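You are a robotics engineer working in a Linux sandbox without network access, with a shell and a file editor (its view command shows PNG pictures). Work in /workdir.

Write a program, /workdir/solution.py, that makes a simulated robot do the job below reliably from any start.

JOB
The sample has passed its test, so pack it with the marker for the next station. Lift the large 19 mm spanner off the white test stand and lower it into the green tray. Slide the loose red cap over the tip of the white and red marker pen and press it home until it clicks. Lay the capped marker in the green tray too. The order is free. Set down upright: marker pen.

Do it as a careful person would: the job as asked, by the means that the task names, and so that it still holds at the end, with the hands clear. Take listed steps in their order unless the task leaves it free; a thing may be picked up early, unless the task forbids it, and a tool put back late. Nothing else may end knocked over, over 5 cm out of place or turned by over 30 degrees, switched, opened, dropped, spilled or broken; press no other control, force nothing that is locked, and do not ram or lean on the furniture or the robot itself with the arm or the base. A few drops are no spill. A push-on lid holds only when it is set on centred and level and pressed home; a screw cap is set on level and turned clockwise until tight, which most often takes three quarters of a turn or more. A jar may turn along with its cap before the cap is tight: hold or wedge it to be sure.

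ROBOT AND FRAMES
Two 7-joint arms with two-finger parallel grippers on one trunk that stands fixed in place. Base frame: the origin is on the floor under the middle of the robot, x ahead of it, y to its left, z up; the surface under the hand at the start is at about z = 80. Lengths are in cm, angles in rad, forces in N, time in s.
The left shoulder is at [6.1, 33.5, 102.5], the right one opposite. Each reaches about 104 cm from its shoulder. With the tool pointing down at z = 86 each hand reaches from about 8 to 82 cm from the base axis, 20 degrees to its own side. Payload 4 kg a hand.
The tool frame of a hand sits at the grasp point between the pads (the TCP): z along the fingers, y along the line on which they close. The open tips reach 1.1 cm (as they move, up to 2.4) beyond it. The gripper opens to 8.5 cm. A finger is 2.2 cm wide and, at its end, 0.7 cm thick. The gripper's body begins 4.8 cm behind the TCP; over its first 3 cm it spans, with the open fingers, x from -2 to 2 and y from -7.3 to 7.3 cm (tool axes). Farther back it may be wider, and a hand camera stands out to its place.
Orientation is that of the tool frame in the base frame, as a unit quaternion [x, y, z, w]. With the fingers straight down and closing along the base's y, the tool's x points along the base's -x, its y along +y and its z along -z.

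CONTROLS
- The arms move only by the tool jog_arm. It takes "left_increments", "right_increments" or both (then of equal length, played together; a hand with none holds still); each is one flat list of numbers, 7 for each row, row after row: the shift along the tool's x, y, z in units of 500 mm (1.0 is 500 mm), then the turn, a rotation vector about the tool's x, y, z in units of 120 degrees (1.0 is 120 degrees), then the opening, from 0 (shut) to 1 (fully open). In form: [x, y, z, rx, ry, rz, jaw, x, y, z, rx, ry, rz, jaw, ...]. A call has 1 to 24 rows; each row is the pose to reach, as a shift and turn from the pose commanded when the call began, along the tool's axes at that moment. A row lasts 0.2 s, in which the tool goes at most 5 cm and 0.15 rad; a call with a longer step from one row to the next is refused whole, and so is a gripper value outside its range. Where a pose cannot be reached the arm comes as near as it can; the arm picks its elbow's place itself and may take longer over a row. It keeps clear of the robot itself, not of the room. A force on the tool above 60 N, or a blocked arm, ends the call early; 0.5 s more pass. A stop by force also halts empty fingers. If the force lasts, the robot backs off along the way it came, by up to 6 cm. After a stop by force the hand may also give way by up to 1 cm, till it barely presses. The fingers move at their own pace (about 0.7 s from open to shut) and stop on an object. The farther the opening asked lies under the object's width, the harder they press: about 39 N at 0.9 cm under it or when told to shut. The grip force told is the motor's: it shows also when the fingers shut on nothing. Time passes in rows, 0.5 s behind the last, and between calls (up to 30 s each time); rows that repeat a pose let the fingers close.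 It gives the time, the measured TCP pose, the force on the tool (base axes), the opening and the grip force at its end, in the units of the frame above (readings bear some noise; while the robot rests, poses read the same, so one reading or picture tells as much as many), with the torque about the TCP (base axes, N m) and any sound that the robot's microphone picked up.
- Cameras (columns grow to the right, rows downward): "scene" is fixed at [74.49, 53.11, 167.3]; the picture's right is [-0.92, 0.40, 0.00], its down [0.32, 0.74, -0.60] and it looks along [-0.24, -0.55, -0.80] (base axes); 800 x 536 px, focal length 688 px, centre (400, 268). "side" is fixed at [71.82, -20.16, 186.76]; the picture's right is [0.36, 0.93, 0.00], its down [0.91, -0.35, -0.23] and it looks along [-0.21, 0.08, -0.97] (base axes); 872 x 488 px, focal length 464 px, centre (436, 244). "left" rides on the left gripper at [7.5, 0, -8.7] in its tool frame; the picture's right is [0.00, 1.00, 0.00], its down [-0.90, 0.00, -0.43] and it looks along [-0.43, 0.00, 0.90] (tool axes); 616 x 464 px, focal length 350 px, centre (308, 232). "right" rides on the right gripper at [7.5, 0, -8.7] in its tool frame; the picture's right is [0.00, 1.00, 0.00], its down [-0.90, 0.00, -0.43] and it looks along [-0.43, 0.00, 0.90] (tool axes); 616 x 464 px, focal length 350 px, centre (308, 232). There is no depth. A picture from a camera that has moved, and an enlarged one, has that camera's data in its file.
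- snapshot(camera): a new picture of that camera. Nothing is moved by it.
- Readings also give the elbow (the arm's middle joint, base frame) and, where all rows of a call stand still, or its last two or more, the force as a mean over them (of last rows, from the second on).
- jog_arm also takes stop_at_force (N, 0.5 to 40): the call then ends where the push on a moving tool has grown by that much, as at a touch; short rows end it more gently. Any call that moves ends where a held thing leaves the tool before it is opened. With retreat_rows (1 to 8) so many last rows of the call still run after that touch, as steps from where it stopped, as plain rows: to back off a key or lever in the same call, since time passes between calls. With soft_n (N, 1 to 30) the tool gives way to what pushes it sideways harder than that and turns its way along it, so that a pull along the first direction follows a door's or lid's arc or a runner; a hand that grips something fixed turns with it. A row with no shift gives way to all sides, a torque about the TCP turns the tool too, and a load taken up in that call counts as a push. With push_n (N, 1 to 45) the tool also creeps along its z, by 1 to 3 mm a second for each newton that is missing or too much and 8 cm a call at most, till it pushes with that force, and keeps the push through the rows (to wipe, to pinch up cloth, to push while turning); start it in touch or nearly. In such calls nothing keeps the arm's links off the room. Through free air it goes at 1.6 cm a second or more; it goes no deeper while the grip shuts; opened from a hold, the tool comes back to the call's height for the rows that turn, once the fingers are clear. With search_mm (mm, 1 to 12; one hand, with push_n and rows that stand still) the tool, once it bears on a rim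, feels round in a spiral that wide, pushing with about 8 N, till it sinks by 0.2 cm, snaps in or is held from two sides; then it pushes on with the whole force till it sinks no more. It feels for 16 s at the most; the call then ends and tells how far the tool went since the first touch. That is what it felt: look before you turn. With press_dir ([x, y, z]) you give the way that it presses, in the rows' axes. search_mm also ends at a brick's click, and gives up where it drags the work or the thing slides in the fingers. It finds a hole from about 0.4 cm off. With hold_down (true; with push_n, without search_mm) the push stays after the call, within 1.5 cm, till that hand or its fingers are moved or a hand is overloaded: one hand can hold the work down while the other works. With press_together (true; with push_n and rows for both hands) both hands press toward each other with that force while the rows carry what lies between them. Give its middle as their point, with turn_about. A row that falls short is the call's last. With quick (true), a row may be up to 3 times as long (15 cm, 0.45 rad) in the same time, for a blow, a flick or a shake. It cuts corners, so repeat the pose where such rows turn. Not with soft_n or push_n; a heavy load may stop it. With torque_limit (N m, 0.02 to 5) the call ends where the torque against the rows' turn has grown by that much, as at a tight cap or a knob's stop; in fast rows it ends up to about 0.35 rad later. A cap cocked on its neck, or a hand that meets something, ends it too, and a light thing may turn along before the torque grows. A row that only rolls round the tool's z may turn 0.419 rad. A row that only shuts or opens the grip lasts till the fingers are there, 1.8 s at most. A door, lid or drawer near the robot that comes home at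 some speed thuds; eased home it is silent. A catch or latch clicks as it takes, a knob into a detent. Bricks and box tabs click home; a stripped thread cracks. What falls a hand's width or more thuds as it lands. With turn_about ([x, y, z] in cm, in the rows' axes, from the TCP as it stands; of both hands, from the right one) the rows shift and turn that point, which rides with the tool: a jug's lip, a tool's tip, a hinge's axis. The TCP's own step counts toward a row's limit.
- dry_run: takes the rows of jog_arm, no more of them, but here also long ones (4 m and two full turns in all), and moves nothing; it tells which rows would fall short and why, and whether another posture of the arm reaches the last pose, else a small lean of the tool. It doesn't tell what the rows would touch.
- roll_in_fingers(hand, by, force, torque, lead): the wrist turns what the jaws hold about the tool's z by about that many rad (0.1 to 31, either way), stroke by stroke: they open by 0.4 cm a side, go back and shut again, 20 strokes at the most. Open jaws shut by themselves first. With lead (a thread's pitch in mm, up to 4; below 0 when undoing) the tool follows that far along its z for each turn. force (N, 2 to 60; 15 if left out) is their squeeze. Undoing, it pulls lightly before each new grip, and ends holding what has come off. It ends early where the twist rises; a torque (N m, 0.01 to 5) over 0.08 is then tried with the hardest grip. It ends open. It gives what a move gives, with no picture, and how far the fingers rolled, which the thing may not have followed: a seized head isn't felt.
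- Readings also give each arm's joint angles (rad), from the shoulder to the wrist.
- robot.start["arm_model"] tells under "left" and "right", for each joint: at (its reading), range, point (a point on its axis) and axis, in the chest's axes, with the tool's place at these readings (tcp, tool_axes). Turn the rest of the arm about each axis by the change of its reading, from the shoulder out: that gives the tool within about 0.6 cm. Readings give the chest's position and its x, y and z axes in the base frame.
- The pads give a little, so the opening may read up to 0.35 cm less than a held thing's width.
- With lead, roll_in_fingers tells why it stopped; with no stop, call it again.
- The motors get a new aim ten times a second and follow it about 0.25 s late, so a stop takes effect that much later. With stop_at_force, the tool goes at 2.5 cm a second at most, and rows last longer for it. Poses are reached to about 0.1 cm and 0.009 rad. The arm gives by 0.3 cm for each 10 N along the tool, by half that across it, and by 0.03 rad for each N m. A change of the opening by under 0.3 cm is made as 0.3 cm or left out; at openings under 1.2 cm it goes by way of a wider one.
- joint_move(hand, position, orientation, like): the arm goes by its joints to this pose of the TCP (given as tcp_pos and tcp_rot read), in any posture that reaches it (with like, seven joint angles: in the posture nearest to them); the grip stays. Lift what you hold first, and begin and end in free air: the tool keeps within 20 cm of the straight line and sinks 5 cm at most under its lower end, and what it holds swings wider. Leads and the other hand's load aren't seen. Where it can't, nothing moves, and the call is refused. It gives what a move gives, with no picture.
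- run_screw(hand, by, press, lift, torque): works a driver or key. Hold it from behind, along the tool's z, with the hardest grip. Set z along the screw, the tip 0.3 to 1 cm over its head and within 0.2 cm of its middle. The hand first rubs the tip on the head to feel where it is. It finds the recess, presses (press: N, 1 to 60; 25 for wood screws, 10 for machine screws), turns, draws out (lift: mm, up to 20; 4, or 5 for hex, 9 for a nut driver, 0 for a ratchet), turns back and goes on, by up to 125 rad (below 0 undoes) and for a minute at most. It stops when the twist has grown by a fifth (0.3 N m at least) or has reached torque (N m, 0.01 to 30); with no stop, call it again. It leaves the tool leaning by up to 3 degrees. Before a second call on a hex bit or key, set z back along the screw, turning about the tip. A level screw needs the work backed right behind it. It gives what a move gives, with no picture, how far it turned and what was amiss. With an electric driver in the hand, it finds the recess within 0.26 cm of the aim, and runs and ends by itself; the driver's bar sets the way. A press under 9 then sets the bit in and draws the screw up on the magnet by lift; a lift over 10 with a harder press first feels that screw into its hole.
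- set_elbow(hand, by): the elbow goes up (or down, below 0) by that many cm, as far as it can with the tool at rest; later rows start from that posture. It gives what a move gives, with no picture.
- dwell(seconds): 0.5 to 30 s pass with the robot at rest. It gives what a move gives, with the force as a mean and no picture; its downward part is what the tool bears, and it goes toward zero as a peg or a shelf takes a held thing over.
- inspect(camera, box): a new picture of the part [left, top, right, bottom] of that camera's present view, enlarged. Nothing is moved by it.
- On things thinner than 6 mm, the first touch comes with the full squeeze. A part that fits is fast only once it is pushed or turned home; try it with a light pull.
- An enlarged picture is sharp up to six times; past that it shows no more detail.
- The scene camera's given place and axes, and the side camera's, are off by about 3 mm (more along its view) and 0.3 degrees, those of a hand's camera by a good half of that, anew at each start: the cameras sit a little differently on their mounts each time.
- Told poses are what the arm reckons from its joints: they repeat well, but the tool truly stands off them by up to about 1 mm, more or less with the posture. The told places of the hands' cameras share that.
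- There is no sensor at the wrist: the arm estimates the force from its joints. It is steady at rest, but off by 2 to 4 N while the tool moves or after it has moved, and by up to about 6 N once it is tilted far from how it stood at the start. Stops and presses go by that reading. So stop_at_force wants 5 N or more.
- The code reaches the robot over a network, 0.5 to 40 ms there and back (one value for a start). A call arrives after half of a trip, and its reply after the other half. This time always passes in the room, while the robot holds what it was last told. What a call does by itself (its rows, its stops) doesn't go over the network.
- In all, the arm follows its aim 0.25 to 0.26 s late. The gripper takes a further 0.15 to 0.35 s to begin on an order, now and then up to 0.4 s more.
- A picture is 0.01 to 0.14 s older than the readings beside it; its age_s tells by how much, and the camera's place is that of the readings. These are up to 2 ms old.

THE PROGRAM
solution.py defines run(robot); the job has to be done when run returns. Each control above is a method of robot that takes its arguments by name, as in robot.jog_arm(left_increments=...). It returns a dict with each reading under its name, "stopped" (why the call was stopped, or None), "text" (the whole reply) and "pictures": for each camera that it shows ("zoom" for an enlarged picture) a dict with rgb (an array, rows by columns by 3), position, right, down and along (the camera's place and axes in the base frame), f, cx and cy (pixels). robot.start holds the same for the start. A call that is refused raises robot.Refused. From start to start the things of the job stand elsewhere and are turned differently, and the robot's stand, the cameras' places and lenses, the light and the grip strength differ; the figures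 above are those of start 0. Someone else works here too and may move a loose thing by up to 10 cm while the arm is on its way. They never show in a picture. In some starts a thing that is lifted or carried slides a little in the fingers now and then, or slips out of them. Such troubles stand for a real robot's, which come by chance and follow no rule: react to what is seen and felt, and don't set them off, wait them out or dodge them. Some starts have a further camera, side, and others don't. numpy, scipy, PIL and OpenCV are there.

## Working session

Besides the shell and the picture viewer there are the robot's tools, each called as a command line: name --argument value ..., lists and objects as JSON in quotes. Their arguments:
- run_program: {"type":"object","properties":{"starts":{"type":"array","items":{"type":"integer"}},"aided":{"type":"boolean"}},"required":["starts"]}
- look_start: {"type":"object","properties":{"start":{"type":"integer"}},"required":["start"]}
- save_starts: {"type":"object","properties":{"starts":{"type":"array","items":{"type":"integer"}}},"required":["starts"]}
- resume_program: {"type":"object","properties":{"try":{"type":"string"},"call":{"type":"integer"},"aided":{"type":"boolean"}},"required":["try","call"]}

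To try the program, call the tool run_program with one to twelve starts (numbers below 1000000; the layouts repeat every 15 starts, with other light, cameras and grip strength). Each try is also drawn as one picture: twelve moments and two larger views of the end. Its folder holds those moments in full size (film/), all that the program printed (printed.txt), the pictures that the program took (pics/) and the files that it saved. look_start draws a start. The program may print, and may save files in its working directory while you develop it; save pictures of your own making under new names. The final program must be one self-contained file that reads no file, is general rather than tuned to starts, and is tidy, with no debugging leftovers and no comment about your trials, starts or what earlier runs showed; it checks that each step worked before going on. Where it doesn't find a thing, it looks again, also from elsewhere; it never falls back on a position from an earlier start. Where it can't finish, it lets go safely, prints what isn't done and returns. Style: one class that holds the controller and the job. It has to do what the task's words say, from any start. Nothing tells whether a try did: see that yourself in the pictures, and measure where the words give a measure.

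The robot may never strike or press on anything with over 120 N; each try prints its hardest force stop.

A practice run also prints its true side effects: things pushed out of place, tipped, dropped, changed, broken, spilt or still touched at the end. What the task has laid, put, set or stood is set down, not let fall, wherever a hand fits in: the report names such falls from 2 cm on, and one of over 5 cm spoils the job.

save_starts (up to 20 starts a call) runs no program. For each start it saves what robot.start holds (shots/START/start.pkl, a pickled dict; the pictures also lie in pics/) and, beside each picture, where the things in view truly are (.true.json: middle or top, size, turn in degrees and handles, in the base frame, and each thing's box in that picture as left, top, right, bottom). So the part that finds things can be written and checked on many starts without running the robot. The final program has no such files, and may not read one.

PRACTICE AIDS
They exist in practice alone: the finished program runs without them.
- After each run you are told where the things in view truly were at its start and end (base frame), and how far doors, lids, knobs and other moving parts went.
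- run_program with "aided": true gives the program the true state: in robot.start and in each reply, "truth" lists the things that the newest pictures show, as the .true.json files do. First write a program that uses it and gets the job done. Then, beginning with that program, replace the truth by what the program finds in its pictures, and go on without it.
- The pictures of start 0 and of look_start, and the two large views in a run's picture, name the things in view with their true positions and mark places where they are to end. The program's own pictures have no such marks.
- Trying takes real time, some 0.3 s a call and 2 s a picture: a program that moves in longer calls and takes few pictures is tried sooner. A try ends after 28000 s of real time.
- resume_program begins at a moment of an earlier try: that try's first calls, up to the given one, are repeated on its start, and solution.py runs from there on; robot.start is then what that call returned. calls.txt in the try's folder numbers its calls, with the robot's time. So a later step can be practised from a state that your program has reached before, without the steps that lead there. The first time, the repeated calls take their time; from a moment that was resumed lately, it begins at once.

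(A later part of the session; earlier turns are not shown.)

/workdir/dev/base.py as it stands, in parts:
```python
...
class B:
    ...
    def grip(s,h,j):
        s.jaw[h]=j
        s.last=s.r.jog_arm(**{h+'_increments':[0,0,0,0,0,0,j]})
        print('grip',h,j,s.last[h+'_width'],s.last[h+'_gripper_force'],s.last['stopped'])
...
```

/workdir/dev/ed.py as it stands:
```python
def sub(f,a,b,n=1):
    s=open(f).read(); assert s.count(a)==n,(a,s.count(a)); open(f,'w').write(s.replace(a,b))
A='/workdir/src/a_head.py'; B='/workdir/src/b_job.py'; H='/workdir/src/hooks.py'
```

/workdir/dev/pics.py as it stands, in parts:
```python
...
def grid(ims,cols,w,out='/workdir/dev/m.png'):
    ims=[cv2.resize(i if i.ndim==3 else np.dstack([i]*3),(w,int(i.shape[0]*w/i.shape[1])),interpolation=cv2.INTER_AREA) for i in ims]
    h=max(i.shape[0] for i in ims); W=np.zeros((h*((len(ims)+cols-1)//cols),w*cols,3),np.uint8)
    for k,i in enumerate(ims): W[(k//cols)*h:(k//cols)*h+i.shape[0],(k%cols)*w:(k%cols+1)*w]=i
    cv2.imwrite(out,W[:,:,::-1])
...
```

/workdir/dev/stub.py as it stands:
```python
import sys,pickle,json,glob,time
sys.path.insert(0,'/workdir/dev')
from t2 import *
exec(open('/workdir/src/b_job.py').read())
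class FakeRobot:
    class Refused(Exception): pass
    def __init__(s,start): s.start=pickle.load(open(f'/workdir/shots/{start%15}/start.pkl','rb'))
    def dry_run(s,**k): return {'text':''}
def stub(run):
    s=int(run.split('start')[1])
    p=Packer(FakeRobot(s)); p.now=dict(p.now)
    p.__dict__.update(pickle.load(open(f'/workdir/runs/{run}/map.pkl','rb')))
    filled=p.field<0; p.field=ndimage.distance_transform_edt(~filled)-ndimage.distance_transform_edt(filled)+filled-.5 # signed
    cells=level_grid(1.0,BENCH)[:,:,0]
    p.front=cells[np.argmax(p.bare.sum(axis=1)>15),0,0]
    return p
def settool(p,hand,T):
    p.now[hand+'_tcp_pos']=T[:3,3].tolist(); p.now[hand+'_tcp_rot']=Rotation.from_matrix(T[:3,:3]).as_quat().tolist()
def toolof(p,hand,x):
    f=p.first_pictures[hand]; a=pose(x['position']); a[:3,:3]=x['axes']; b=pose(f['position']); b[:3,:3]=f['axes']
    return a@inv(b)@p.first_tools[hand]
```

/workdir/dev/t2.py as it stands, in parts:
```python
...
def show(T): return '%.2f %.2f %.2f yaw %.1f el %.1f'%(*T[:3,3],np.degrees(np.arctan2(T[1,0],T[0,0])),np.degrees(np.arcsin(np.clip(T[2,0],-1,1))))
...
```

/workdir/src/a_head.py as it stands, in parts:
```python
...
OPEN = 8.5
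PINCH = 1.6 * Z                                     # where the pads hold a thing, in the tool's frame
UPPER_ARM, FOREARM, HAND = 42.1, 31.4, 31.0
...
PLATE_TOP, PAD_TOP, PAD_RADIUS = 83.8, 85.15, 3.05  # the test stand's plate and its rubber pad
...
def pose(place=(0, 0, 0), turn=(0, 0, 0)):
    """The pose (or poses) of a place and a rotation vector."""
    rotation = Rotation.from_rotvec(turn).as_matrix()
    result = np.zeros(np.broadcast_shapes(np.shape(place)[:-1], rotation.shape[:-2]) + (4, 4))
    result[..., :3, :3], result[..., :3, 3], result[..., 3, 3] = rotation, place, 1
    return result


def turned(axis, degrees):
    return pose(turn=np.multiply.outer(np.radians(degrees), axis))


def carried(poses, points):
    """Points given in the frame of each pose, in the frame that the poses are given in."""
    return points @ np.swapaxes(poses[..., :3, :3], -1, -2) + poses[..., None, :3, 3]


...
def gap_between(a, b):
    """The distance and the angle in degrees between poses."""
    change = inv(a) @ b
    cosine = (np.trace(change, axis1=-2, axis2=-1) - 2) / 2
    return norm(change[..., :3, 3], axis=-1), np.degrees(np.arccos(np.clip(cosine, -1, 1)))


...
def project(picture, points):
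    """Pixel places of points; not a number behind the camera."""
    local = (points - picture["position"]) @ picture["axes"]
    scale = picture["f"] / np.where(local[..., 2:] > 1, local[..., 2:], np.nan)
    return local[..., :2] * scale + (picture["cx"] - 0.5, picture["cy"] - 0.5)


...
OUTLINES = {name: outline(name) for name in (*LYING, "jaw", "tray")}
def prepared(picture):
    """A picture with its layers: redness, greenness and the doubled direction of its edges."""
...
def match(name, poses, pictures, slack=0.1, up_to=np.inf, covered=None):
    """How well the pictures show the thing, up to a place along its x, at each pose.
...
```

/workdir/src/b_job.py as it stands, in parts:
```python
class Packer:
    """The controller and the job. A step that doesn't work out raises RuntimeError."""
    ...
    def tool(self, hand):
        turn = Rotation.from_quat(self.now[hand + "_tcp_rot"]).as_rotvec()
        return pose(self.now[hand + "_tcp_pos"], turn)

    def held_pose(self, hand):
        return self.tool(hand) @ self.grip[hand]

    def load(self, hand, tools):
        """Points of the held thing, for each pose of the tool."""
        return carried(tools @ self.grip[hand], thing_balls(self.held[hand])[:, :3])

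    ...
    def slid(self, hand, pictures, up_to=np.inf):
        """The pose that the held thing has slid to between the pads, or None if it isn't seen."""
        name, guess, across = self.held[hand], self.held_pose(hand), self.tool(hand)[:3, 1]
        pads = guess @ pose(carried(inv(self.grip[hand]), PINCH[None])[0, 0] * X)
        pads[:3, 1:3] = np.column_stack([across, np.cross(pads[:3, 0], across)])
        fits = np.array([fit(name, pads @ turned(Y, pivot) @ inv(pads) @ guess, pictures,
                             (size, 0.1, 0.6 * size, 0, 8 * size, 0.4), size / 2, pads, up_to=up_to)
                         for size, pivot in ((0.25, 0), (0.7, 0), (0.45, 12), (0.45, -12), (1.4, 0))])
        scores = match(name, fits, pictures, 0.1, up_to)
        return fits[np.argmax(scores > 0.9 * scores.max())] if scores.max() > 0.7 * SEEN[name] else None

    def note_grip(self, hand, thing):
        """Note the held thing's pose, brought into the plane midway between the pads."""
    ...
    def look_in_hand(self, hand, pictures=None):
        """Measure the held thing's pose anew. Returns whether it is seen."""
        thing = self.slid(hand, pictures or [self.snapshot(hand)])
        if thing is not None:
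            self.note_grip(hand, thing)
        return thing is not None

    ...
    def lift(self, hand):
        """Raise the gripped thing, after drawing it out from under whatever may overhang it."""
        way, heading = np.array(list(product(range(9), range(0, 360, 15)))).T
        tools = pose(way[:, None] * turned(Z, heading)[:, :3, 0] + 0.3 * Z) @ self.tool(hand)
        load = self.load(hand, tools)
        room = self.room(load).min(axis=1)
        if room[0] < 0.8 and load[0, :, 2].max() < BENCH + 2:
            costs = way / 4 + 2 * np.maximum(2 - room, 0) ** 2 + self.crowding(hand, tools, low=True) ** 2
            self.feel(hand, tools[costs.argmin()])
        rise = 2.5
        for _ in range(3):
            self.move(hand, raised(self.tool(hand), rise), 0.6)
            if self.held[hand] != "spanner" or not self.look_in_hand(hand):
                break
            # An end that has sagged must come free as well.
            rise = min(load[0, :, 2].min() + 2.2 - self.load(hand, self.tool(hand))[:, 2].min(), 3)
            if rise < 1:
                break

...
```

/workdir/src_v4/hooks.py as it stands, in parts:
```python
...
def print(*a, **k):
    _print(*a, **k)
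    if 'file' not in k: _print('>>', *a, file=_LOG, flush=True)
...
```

```bash
cd /workdir/dev; cat > t13.py <<'E'
# evaluate in-hand fitting
from stub import *
from multiprocessing import Pool
D=pickle.load(open('inhand.pkl','rb'))
def true_pose(d):
    w=d['tool']@d['grip']; best=None
    tilt=min(d['tilt'],180-d['tilt'])
    # pivot about tool y and shift to match the true centre and tilt
    P=pose(PINCH); out=[]
    for a in np.arange(-35,35,.25):
        T=d['tool']@P@turned(Y,a)@inv(P)@d['grip']; T[:3,3]=d['centre']
        e=abs(np.degrees(np.arcsin(T[2,0]))); g=inv(d['tool'])@T
        z=g[2,3]-g[0,3]*g[2,0]/g[0,0]
        out.append((abs(e-tilt)+abs(a)*.05+3*max(abs(z-1.5)-.6,0),a,T))
    return min(out,key=lambda o:o[0])[1:]
def ends(T): return carried(T,np.array([[-12,0,0],[12,0,0.]]))
def case(a):
    i,pivot,slide=a; d=D[i]
    tilt=min(d['tilt'],180-d['tilt'])
    if tilt>35: return None
    p=Packer.__new__(Packer); p.now={}; h=d['hand']; settool(p,h,d['tool']); p.held={h:'spanner'}; p.grip={}
    p.now[h+'_width']=1.6
    a0,T=true_pose(d); P=pose(PINCH)
    prior=d['grip'] if not(pivot or slide) else pose((slide,0,0))@P@turned(Y,pivot)@inv(P)@inv(d['tool'])@T
    p.note_grip(h,d['tool']@prior); before=abs(ends(p.held_pose(h))-ends(T))[:,2].max()
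    ok=p.look_in_hand(h,[prepared(x) for x in d['pics']])
    e=ends(p.held_pose(h))-ends(T)
    return i,ok,before,abs(e[:,2]).max(),norm(e[:,:2],axis=1).max()
if __name__=='__main__':
    with Pool(4) as pool:
        for pivot,slide in eval(sys.argv[1]):
            R=[r for r in pool.map(case,[(i,pivot,slide) for i in range(len(D))]) if r]
            for label,sel in (('one',lambda d:len(d['pics'])==1),('two',lambda d:len(d['pics'])==2)):
                Q=[r for r in R if sel(D[r[0]])]; z=np.array([r[3] for r in Q]); xy=np.array([r[4] for r in Q])
                print(f'pivot {pivot} slide {slide} {label} n{len(Q)} unseen {sum(not r[1] for r in Q)} prior z med {np.median([r[2] for r in Q]):.2f} | end z err med {np.median(z):.2f} p90 {np.percentile(z,90):.2f} >2: {(z>2).sum()} xy med {np.median(xy):.2f} p90 {np.percentile(xy,90):.2f}',[(r[0],round(r[3],1)) for r in Q if r[3]>2][:7])
E
time OMP_NUM_THREADS=1 python3 t13.py "[(0,0),(15,0),(-15,0),(0,1)]"; cp ../src/b_job.py /tmp/b_new.py; cp ../src_v4/b_job.py ../src/b_job.py; echo OLD; OMP_NUM_THREADS=1 python3 t13.py "[(0,0),(15,0),(-15,0),(0,1)]"; cp /tmp/b_new.py ../src/b_job.py
```

```text
pivot 0 slide 0 one n62 unseen 0 prior z med 0.13 | end z err med 0.76 p90 2.09 >2: 8 xy med 0.29 p90 1.78 [(33, np.float64(2.1)), (52, np.float64(2.0)), (88, np.float64(2.1)), (107, np.float64(8.8)), (108, np.float64(8.8)), (109, np.float64(8.8)), (116, np.float64(11.4))]
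pivot 0 slide 0 two n51 unseen 0 prior z med 0.15 | end z err med 0.50 p90 1.60 >2: 3 xy med 0.18 p90 0.48 [(32, np.float64(3.0)), (35, np.float64(4.4)), (113, np.float64(2.3))]
pivot 15 slide 0 one n62 unseen 0 prior z med 3.92 | end z err med 1.04 p90 2.81 >2: 11 xy med 0.31 p90 1.78 [(33, np.float64(2.1)), (67, np.float64(2.3)), (74, np.float64(3.8)), (77, np.float64(2.3)), (82, np.float64(3.1)), (88, np.float64(2.2)), (107, np.float64(2.9))]
pivot 15 slide 0 two n51 unseen 0 prior z med 3.27 | end z err med 0.59 p90 1.80 >2: 4 xy med 0.21 p90 0.55 [(32, np.float64(3.7)), (36, np.float64(2.1)), (92, np.float64(2.8)), (113, np.float64(2.3))]
pivot -15 slide 0 one n62 unseen 0 prior z med 3.91 | end z err med 1.43 p90 9.39 >2: 18 xy med 0.32 p90 3.92 [(21, np.float64(2.3)), (33, np.float64(2.5)), (67, np.float64(2.1)), (79, np.float64(2.1)), (81, np.float64(3.0)), (82, np.float64(7.5)), (84, np.float64(4.0))]
pivot -15 slide 0 two n51 unseen 0 prior z med 3.21 | end z err med 0.57 p90 2.13 >2: 7 xy med 0.21 p90 0.68 [(1, np.float64(5.3)), (3, np.float64(2.4)), (8, np.float64(2.5)), (32, np.float64(3.8)), (35, np.float64(2.1)), (51, np.float64(3.1)), (113, np.float64(2.0))]
pivot 0 slide 1 one n62 unseen 0 prior z med 0.18 | end z err med 0.77 p90 2.09 >2: 7 xy med 0.37 p90 1.70 [(33, np.float64(2.1)), (82, np.float64(2.6)), (99, np.float64(6.8)), (109, np.float64(8.7)), (110, np.float64(9.4)), (111, np.float64(9.5)), (112, np.float64(9.3))]
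pivot 0 slide 1 two n51 unseen 0 prior z med 0.05 | end z err med 0.56 p90 1.54 >2: 3 xy med 0.20 p90 0.57 [(32, np.float64(3.8)), (92, np.float64(2.8)), (113, np.float64(2.1))]
OLD
pivot 0 slide 0 one n62 unseen 0 prior z med 0.13 | end z err med 0.79 p90 5.34 >2: 12 xy med 0.31 p90 1.80 [(33, np.float64(2.1)), (52, np.float64(2.0)), (79, np.float64(2.1)), (88, np.float64(2.8)), (99, np.float64(5.5)), (107, np.float64(8.9)), (108, np.float64(8.6))]
pivot 0 slide 0 two n51 unseen 0 prior z med 0.15 | end z err med 0.49 p90 1.41 >2: 3 xy med 0.18 p90 0.44 [(32, np.float64(3.0)), (35, np.float64(6.8)), (113, np.float64(2.2))]
pivot 15 slide 0 one n62 unseen 0 prior z med 3.92 | end z err med 1.43 p90 3.56 >2: 22 xy med 0.50 p90 1.40 [(12, np.float64(3.3)), (21, np.float64(3.1)), (23, np.float64(3.0)), (33, np.float64(2.3)), (43, np.float64(4.5)), (50, np.float64(3.3)), (55, np.float64(2.3))]
pivot 15 slide 0 two n51 unseen 0 prior z med 3.27 | end z err med 0.77 p90 2.34 >2: 7 xy med 0.21 p90 0.63 [(1, np.float64(3.5)), (32, np.float64(3.7)), (34, np.float64(2.3)), (36, np.float64(2.6)), (39, np.float64(2.5)), (92, np.float64(2.8)), (113, np.float64(2.3))]
pivot -15 slide 0 one n62 unseen 0 prior z med 3.91 | end z err med 2.69 p90 9.33 >2: 41 xy med 0.82 p90 3.19 [(5, np.float64(4.2)), (12, np.float64(3.0)), (17, np.float64(3.3)), (21, np.float64(2.3)), (23, np.float64(2.7)), (25, np.float64(2.6)), (33, np.float64(2.6))]
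pivot -15 slide 0 two n51 unseen 0 prior z med 3.21 | end z err med 0.84 p90 3.13 >2: 12 xy med 0.22 p90 1.16 [(1, np.float64(5.0)), (3, np.float64(2.4)), (8, np.float64(2.5)), (10, np.float64(2.6)), (30, np.float64(3.3)), (34, np.float64(2.1)), (35, np.float64(3.1))]
pivot 0 slide 1 one n62 unseen 0 prior z med 0.18 | end z err med 0.66 p90 1.88 >2: 5 xy med 0.36 p90 1.76 [(33, np.float64(2.1)), (82, np.float64(2.6)), (107, np.float64(3.5)), (110, np.float64(2.2)), (112, np.float64(2.7))]
pivot 0 slide 1 two n51 unseen 0 prior z med 0.05 | end z err med 0.49 p90 1.18 >2: 2 xy med 0.18 p90 0.53 [(32, np.float64(2.9)), (113, np.float64(2.2))]
real	1m47.558s
user	3m25.190s
sys	0m4.998s
```

```bash
cd /workdir/dev; cat > t14.py <<'E'
from t13 import *
ims=[]
for i in map(int,sys.argv[1:]):
    d=D[i]; p=Packer.__new__(Packer); p.now={}; h=d['hand']; settool(p,h,d['tool']); p.held={h:'spanner'}; p.grip={}; p.now[h+'_width']=1.6
    a0,T=true_pose(d); p.note_grip(h,d['tool']@d['grip']); pcs=[prepared(x) for x in d['pics']]
    pr=p.held_pose(h); p.look_in_hand(h,pcs); F=p.held_pose(h); x=pcs[0]
    print(i,d['run'],d['n'],h,len(pcs),'prior/true/fit',np.round(match('spanner',np.array([pr,T,F]),pcs),2),show(inv(d['tool'])@T),'|',show(p.grip[h]))
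    im=x['rgb'].copy()
    for Q,c in ((T,(0,0,255)),(F,(255,0,255))):
        for q in project(x,carried(Q,OUTLINES['spanner'][0])):
            if np.isfinite(q).all(): cv2.circle(im,tuple(int(v) for v in q+.5),1,c,-1)
    ims.append(im[:,130:486] if im.shape[1]==616 else cv2.resize(im,(356,464)))
PP.grid(ims,4,460)
E
python3 t14.py 107 110 116 99 82 33 32 88
```

```text
107 035_start233 118 left 1 prior/true/fit [0.12 0.1  0.21] 0.53 0.06 2.00 yaw 0.2 el -0.1 | 1.07 0.00 5.29 yaw 0.0 el 27.3
110 035_start233 144 left 1 prior/true/fit [0.12 0.09 0.15] 0.04 0.09 0.50 yaw 0.4 el 4.6 | -0.07 0.00 1.05 yaw 0.0 el 1.9
116 035_start235 114 left 1 prior/true/fit [0.14 0.14 0.21] 0.11 0.00 2.01 yaw -0.1 el 0.1 | 2.71 0.00 5.39 yaw -0.0 el 42.1
99 035_start231 129 left 1 prior/true/fit [0.06 0.04 0.07] 1.11 0.08 2.15 yaw 0.3 el 5.0 | 0.87 0.00 2.11 yaw -0.0 el 5.5
82 022_start52 255 left 1 prior/true/fit [0.16 0.13 0.16] -1.11 -0.04 0.98 yaw 179.7 el -5.8 | -0.96 0.00 0.42 yaw 180.0 el 1.0
33 019_start34 120 right 1 prior/true/fit [0.21 0.08 0.27] -4.00 -0.03 2.37 yaw 180.0 el 19.0 | -3.87 0.00 1.57 yaw 180.0 el 12.3
32 019_start33 117 left 2 prior/true/fit [0.12 0.06 0.19] 0.35 0.01 2.07 yaw 0.0 el 37.5 | 0.47 0.00 1.68 yaw 0.0 el 24.9
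88 024_start111 142 left 1 prior/true/fit [0.08 0.09 0.15] 0.60 -0.03 2.63 yaw 179.9 el -10.3 | 2.40 0.00 4.83 yaw -180.0 el -11.7
```

View /workdir/dev/m.png

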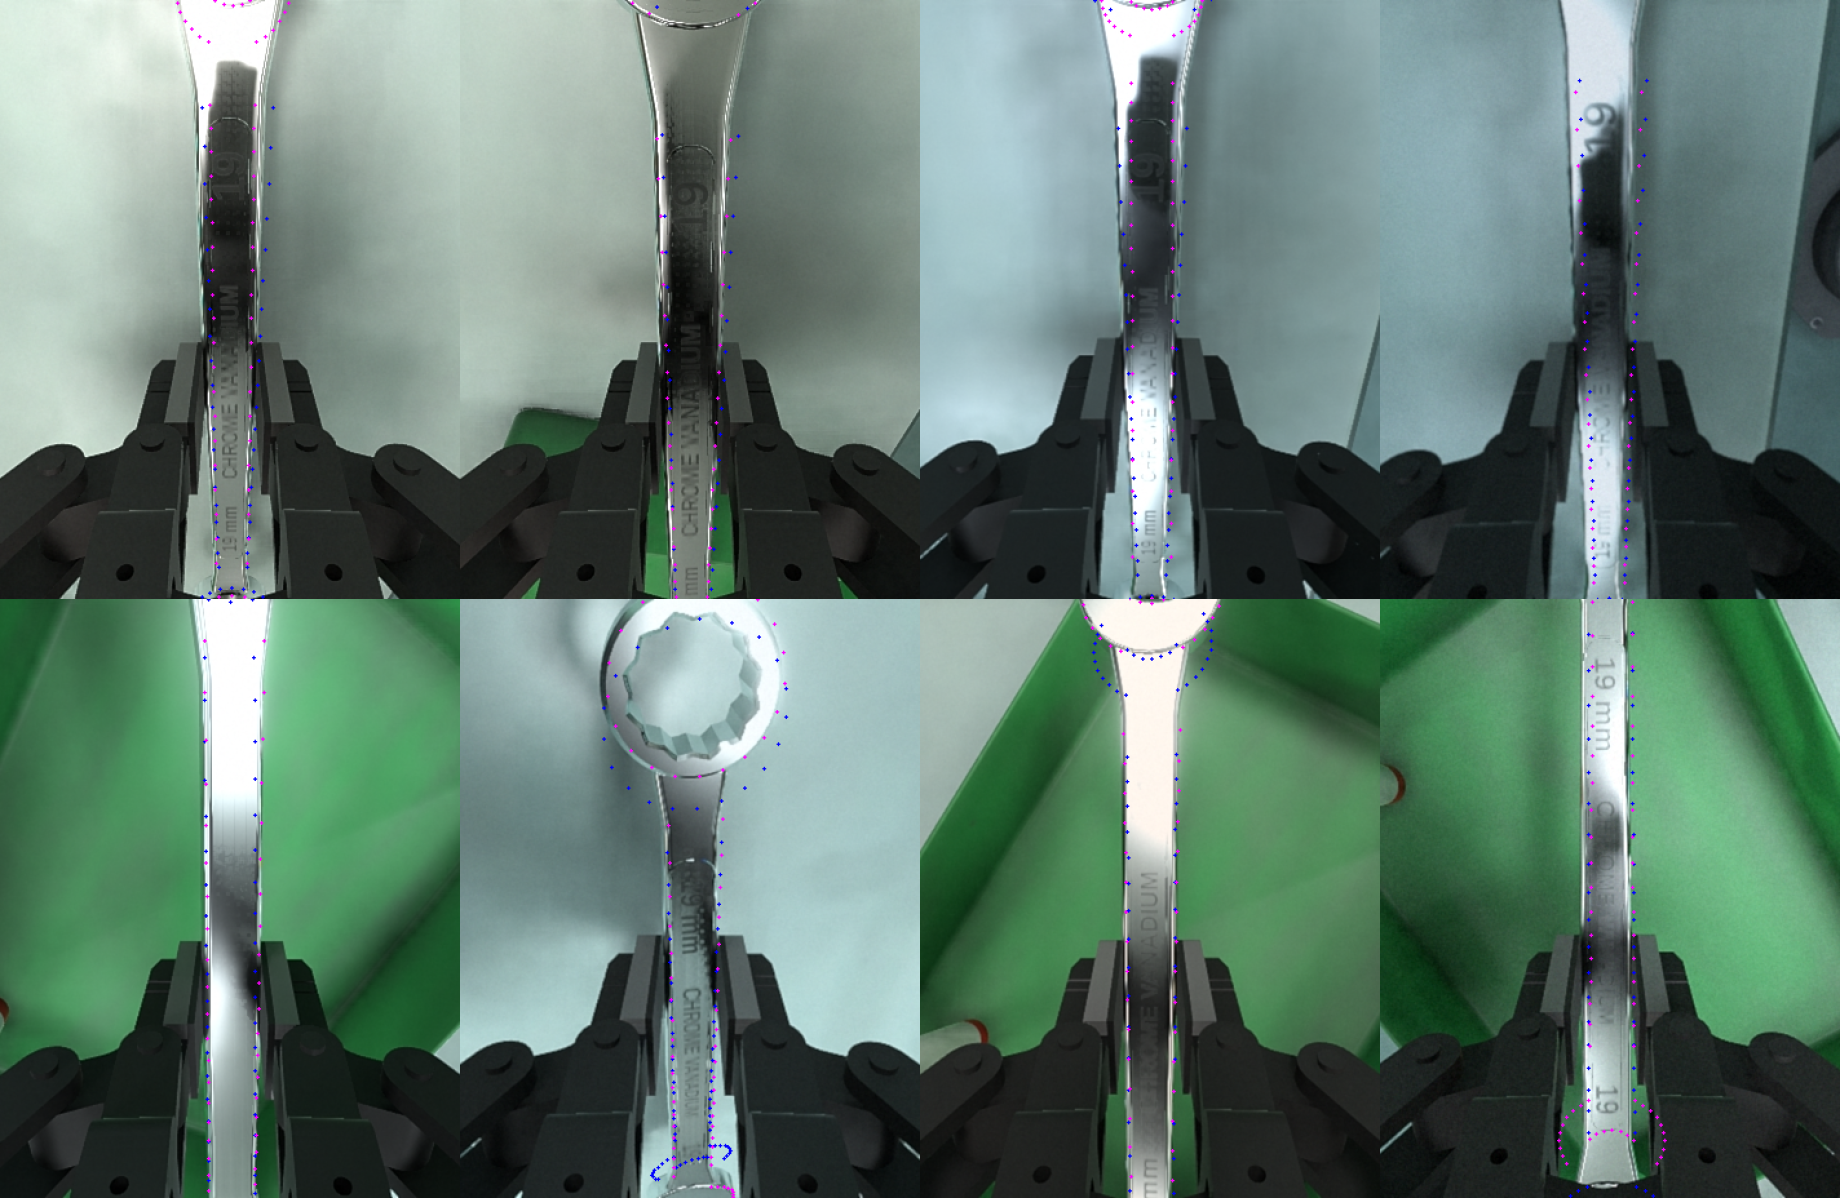

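```bash
cd /workdir/dev; python3 - <<'E'
from ed import *
sub(A,'PINCH = 1.6 * Z ','PINCH = 1.4 * Z ')
sub(B,'''        scores = match(name, fits, pictures, 0.1, up_to)
''','''        between = norm(carried(inv(fits) @ self.tool(hand), PINCH[None])[:, 0, 1:], axis=1) < 1.5
        scores = match(name, fits, pictures, 0.1, up_to) * between
''')
sub(B,'''            if self.held[hand] != "spanner" or not self.look_in_hand(hand):
                break
            # An end that has sagged must come free as well.
            rise = min(load[0, :, 2].min() + 2.2 - self.load(hand, self.tool(hand))[:, 2].min(), 3)
''','''            if self.held[hand] != "spanner" or level < PLATE_TOP or not self.look_in_hand(hand):
                break
            # An end that has sagged must come free of the test stand as well.
            rise = min(level + 2.2 - self.load(hand, self.tool(hand))[:, 2].min(), 3)
''')
sub(B,'''        rise = 2.5
''','''        level, rise = load[0, :, 2].min(), 2.5
''')
sub('t13.py','''    e=ends(p.held_pose(h))-ends(T)
''','''    e=ends(p.held_pose(h))-ends(T)
    if not ok: e=e*0+(pivot!=0)*3
''')
sub('t13.py',"round(r[3],1)","round(float(r[3]),1)")
sub('t13.py',"    if tilt>35: return None\n","    if tilt>35 or i in (32,33,82): return None\n")
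E
OMP_NUM_THREADS=1 python3 t13.py "[(0,0),(15,0),(-15,0),(0,1)]"
```

```text
pivot 0 slide 0 one n60 unseen 0 prior z med 0.12 | end z err med 0.71 p90 1.56 >2: 4 xy med 0.28 p90 0.81 [(52, 2.0), (70, 2.0), (88, 2.1), (116, 11.4)]
pivot 0 slide 0 two n50 unseen 0 prior z med 0.15 | end z err med 0.47 p90 1.05 >2: 1 xy med 0.18 p90 0.46 [(35, 12.4)]
pivot 15 slide 0 one n60 unseen 0 prior z med 3.93 | end z err med 0.88 p90 1.88 >2: 5 xy med 0.30 p90 0.68 [(67, 2.3), (74, 2.7), (77, 2.3), (88, 2.8), (99, 3.5)]
pivot 15 slide 0 two n50 unseen 1 prior z med 3.28 | end z err med 0.58 p90 1.80 >2: 4 xy med 0.21 p90 0.52 [(35, 3.0), (36, 2.1), (92, 2.6), (113, 2.3)]
pivot -15 slide 0 one n60 unseen 0 prior z med 3.93 | end z err med 1.00 p90 3.48 >2: 9 xy med 0.30 p90 1.98 [(79, 2.1), (81, 2.9), (95, 2.2), (110, 9.4), (111, 9.5), (112, 9.5), (116, 9.0)]
pivot -15 slide 0 two n50 unseen 1 prior z med 3.22 | end z err med 0.57 p90 1.73 >2: 5 xy med 0.21 p90 0.65 [(1, 5.0), (3, 2.2), (8, 2.4), (35, 3.0), (113, 2.0)]
pivot 0 slide 1 one n60 unseen 0 prior z med 0.18 | end z err med 0.74 p90 1.88 >2: 5 xy med 0.36 p90 1.79 [(67, 2.1), (99, 8.7), (110, 2.2), (111, 9.5), (112, 5.8)]
pivot 0 slide 1 two n50 unseen 1 prior z med 0.05 | end z err med 0.54 p90 1.39 >2: 2 xy med 0.18 p90 0.55 [(92, 2.8), (113, 2.2)]
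```

```bash
cd /workdir/dev; python3 - <<'E'
from ed import *
sub(B,'''        scores = match(name, fits, pictures, 0.1, up_to) * between
''','''        likely = between * (1 - (gap_between(guess, fits)[1] / 50) ** 2)
        scores = likely * match(name, fits, pictures, 0.1, up_to)
''')
E
OMP_NUM_THREADS=1 python3 t13.py "[(0,0),(15,0),(-15,0),(0,1)]"; python3 t14.py 35 113 121 116
```

```text
pivot 0 slide 0 one n60 unseen 0 prior z med 0.12 | end z err med 0.70 p90 1.54 >2: 3 xy med 0.28 p90 0.62 [(52, 2.0), (70, 2.0), (88, 2.1)]
pivot 0 slide 0 two n50 unseen 1 prior z med 0.15 | end z err med 0.46 p90 1.02 >2: 0 xy med 0.17 p90 0.43 []
pivot 15 slide 0 one n60 unseen 0 prior z med 3.93 | end z err med 0.88 p90 1.88 >2: 5 xy med 0.30 p90 0.71 [(67, 2.3), (74, 2.7), (77, 2.3), (81, 3.1), (88, 2.8)]
pivot 15 slide 0 two n50 unseen 1 prior z med 3.28 | end z err med 0.60 p90 1.89 >2: 5 xy med 0.21 p90 0.52 [(34, 2.3), (35, 3.0), (36, 2.1), (92, 2.6), (113, 2.3)]
pivot -15 slide 0 one n60 unseen 0 prior z med 3.93 | end z err med 1.47 p90 3.23 >2: 19 xy med 0.30 p90 0.84 [(5, 4.2), (55, 3.1), (67, 2.7), (70, 2.2), (71, 2.1), (74, 2.2), (77, 2.1)]
pivot -15 slide 0 two n50 unseen 1 prior z med 3.22 | end z err med 0.59 p90 2.43 >2: 9 xy med 0.21 p90 0.90 [(1, 5.0), (3, 2.2), (8, 2.4), (35, 3.0), (36, 3.8), (51, 3.1), (56, 2.3)]
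pivot 0 slide 1 one n60 unseen 0 prior z med 0.18 | end z err med 0.74 p90 1.78 >2: 2 xy med 0.36 p90 1.41 [(67, 2.1), (110, 2.2)]
pivot 0 slide 1 two n50 unseen 1 prior z med 0.05 | end z err med 0.53 p90 1.33 >2: 1 xy med 0.20 p90 0.55 [(113, 2.2)]
35 019_start35 178 left 2 prior/true/fit [0.02 0.14 0.02] 1.30 0.13 -3.20 yaw 180.0 el 16.9 | 0.95 0.00 2.27 yaw 180.0 el -10.1
113 035_start233 154 left 2 prior/true/fit [0.08 0.05 0.12] 0.05 -0.03 0.53 yaw 0.4 el 4.1 | 0.37 0.00 0.40 yaw 0.0 el 1.1
121 031_start214 196 right 1 prior/true/fit [0.03 0.11 0.13] -3.94 0.00 3.57 yaw 179.6 el 26.0 | -4.06 0.00 3.83 yaw -180.0 el 24.4
116 035_start235 114 left 1 prior/true/fit [0.14 0.14 0.15] 0.11 0.00 2.01 yaw -0.1 el 0.1 | 0.25 0.00 1.86 yaw -0.0 el 0.1
```

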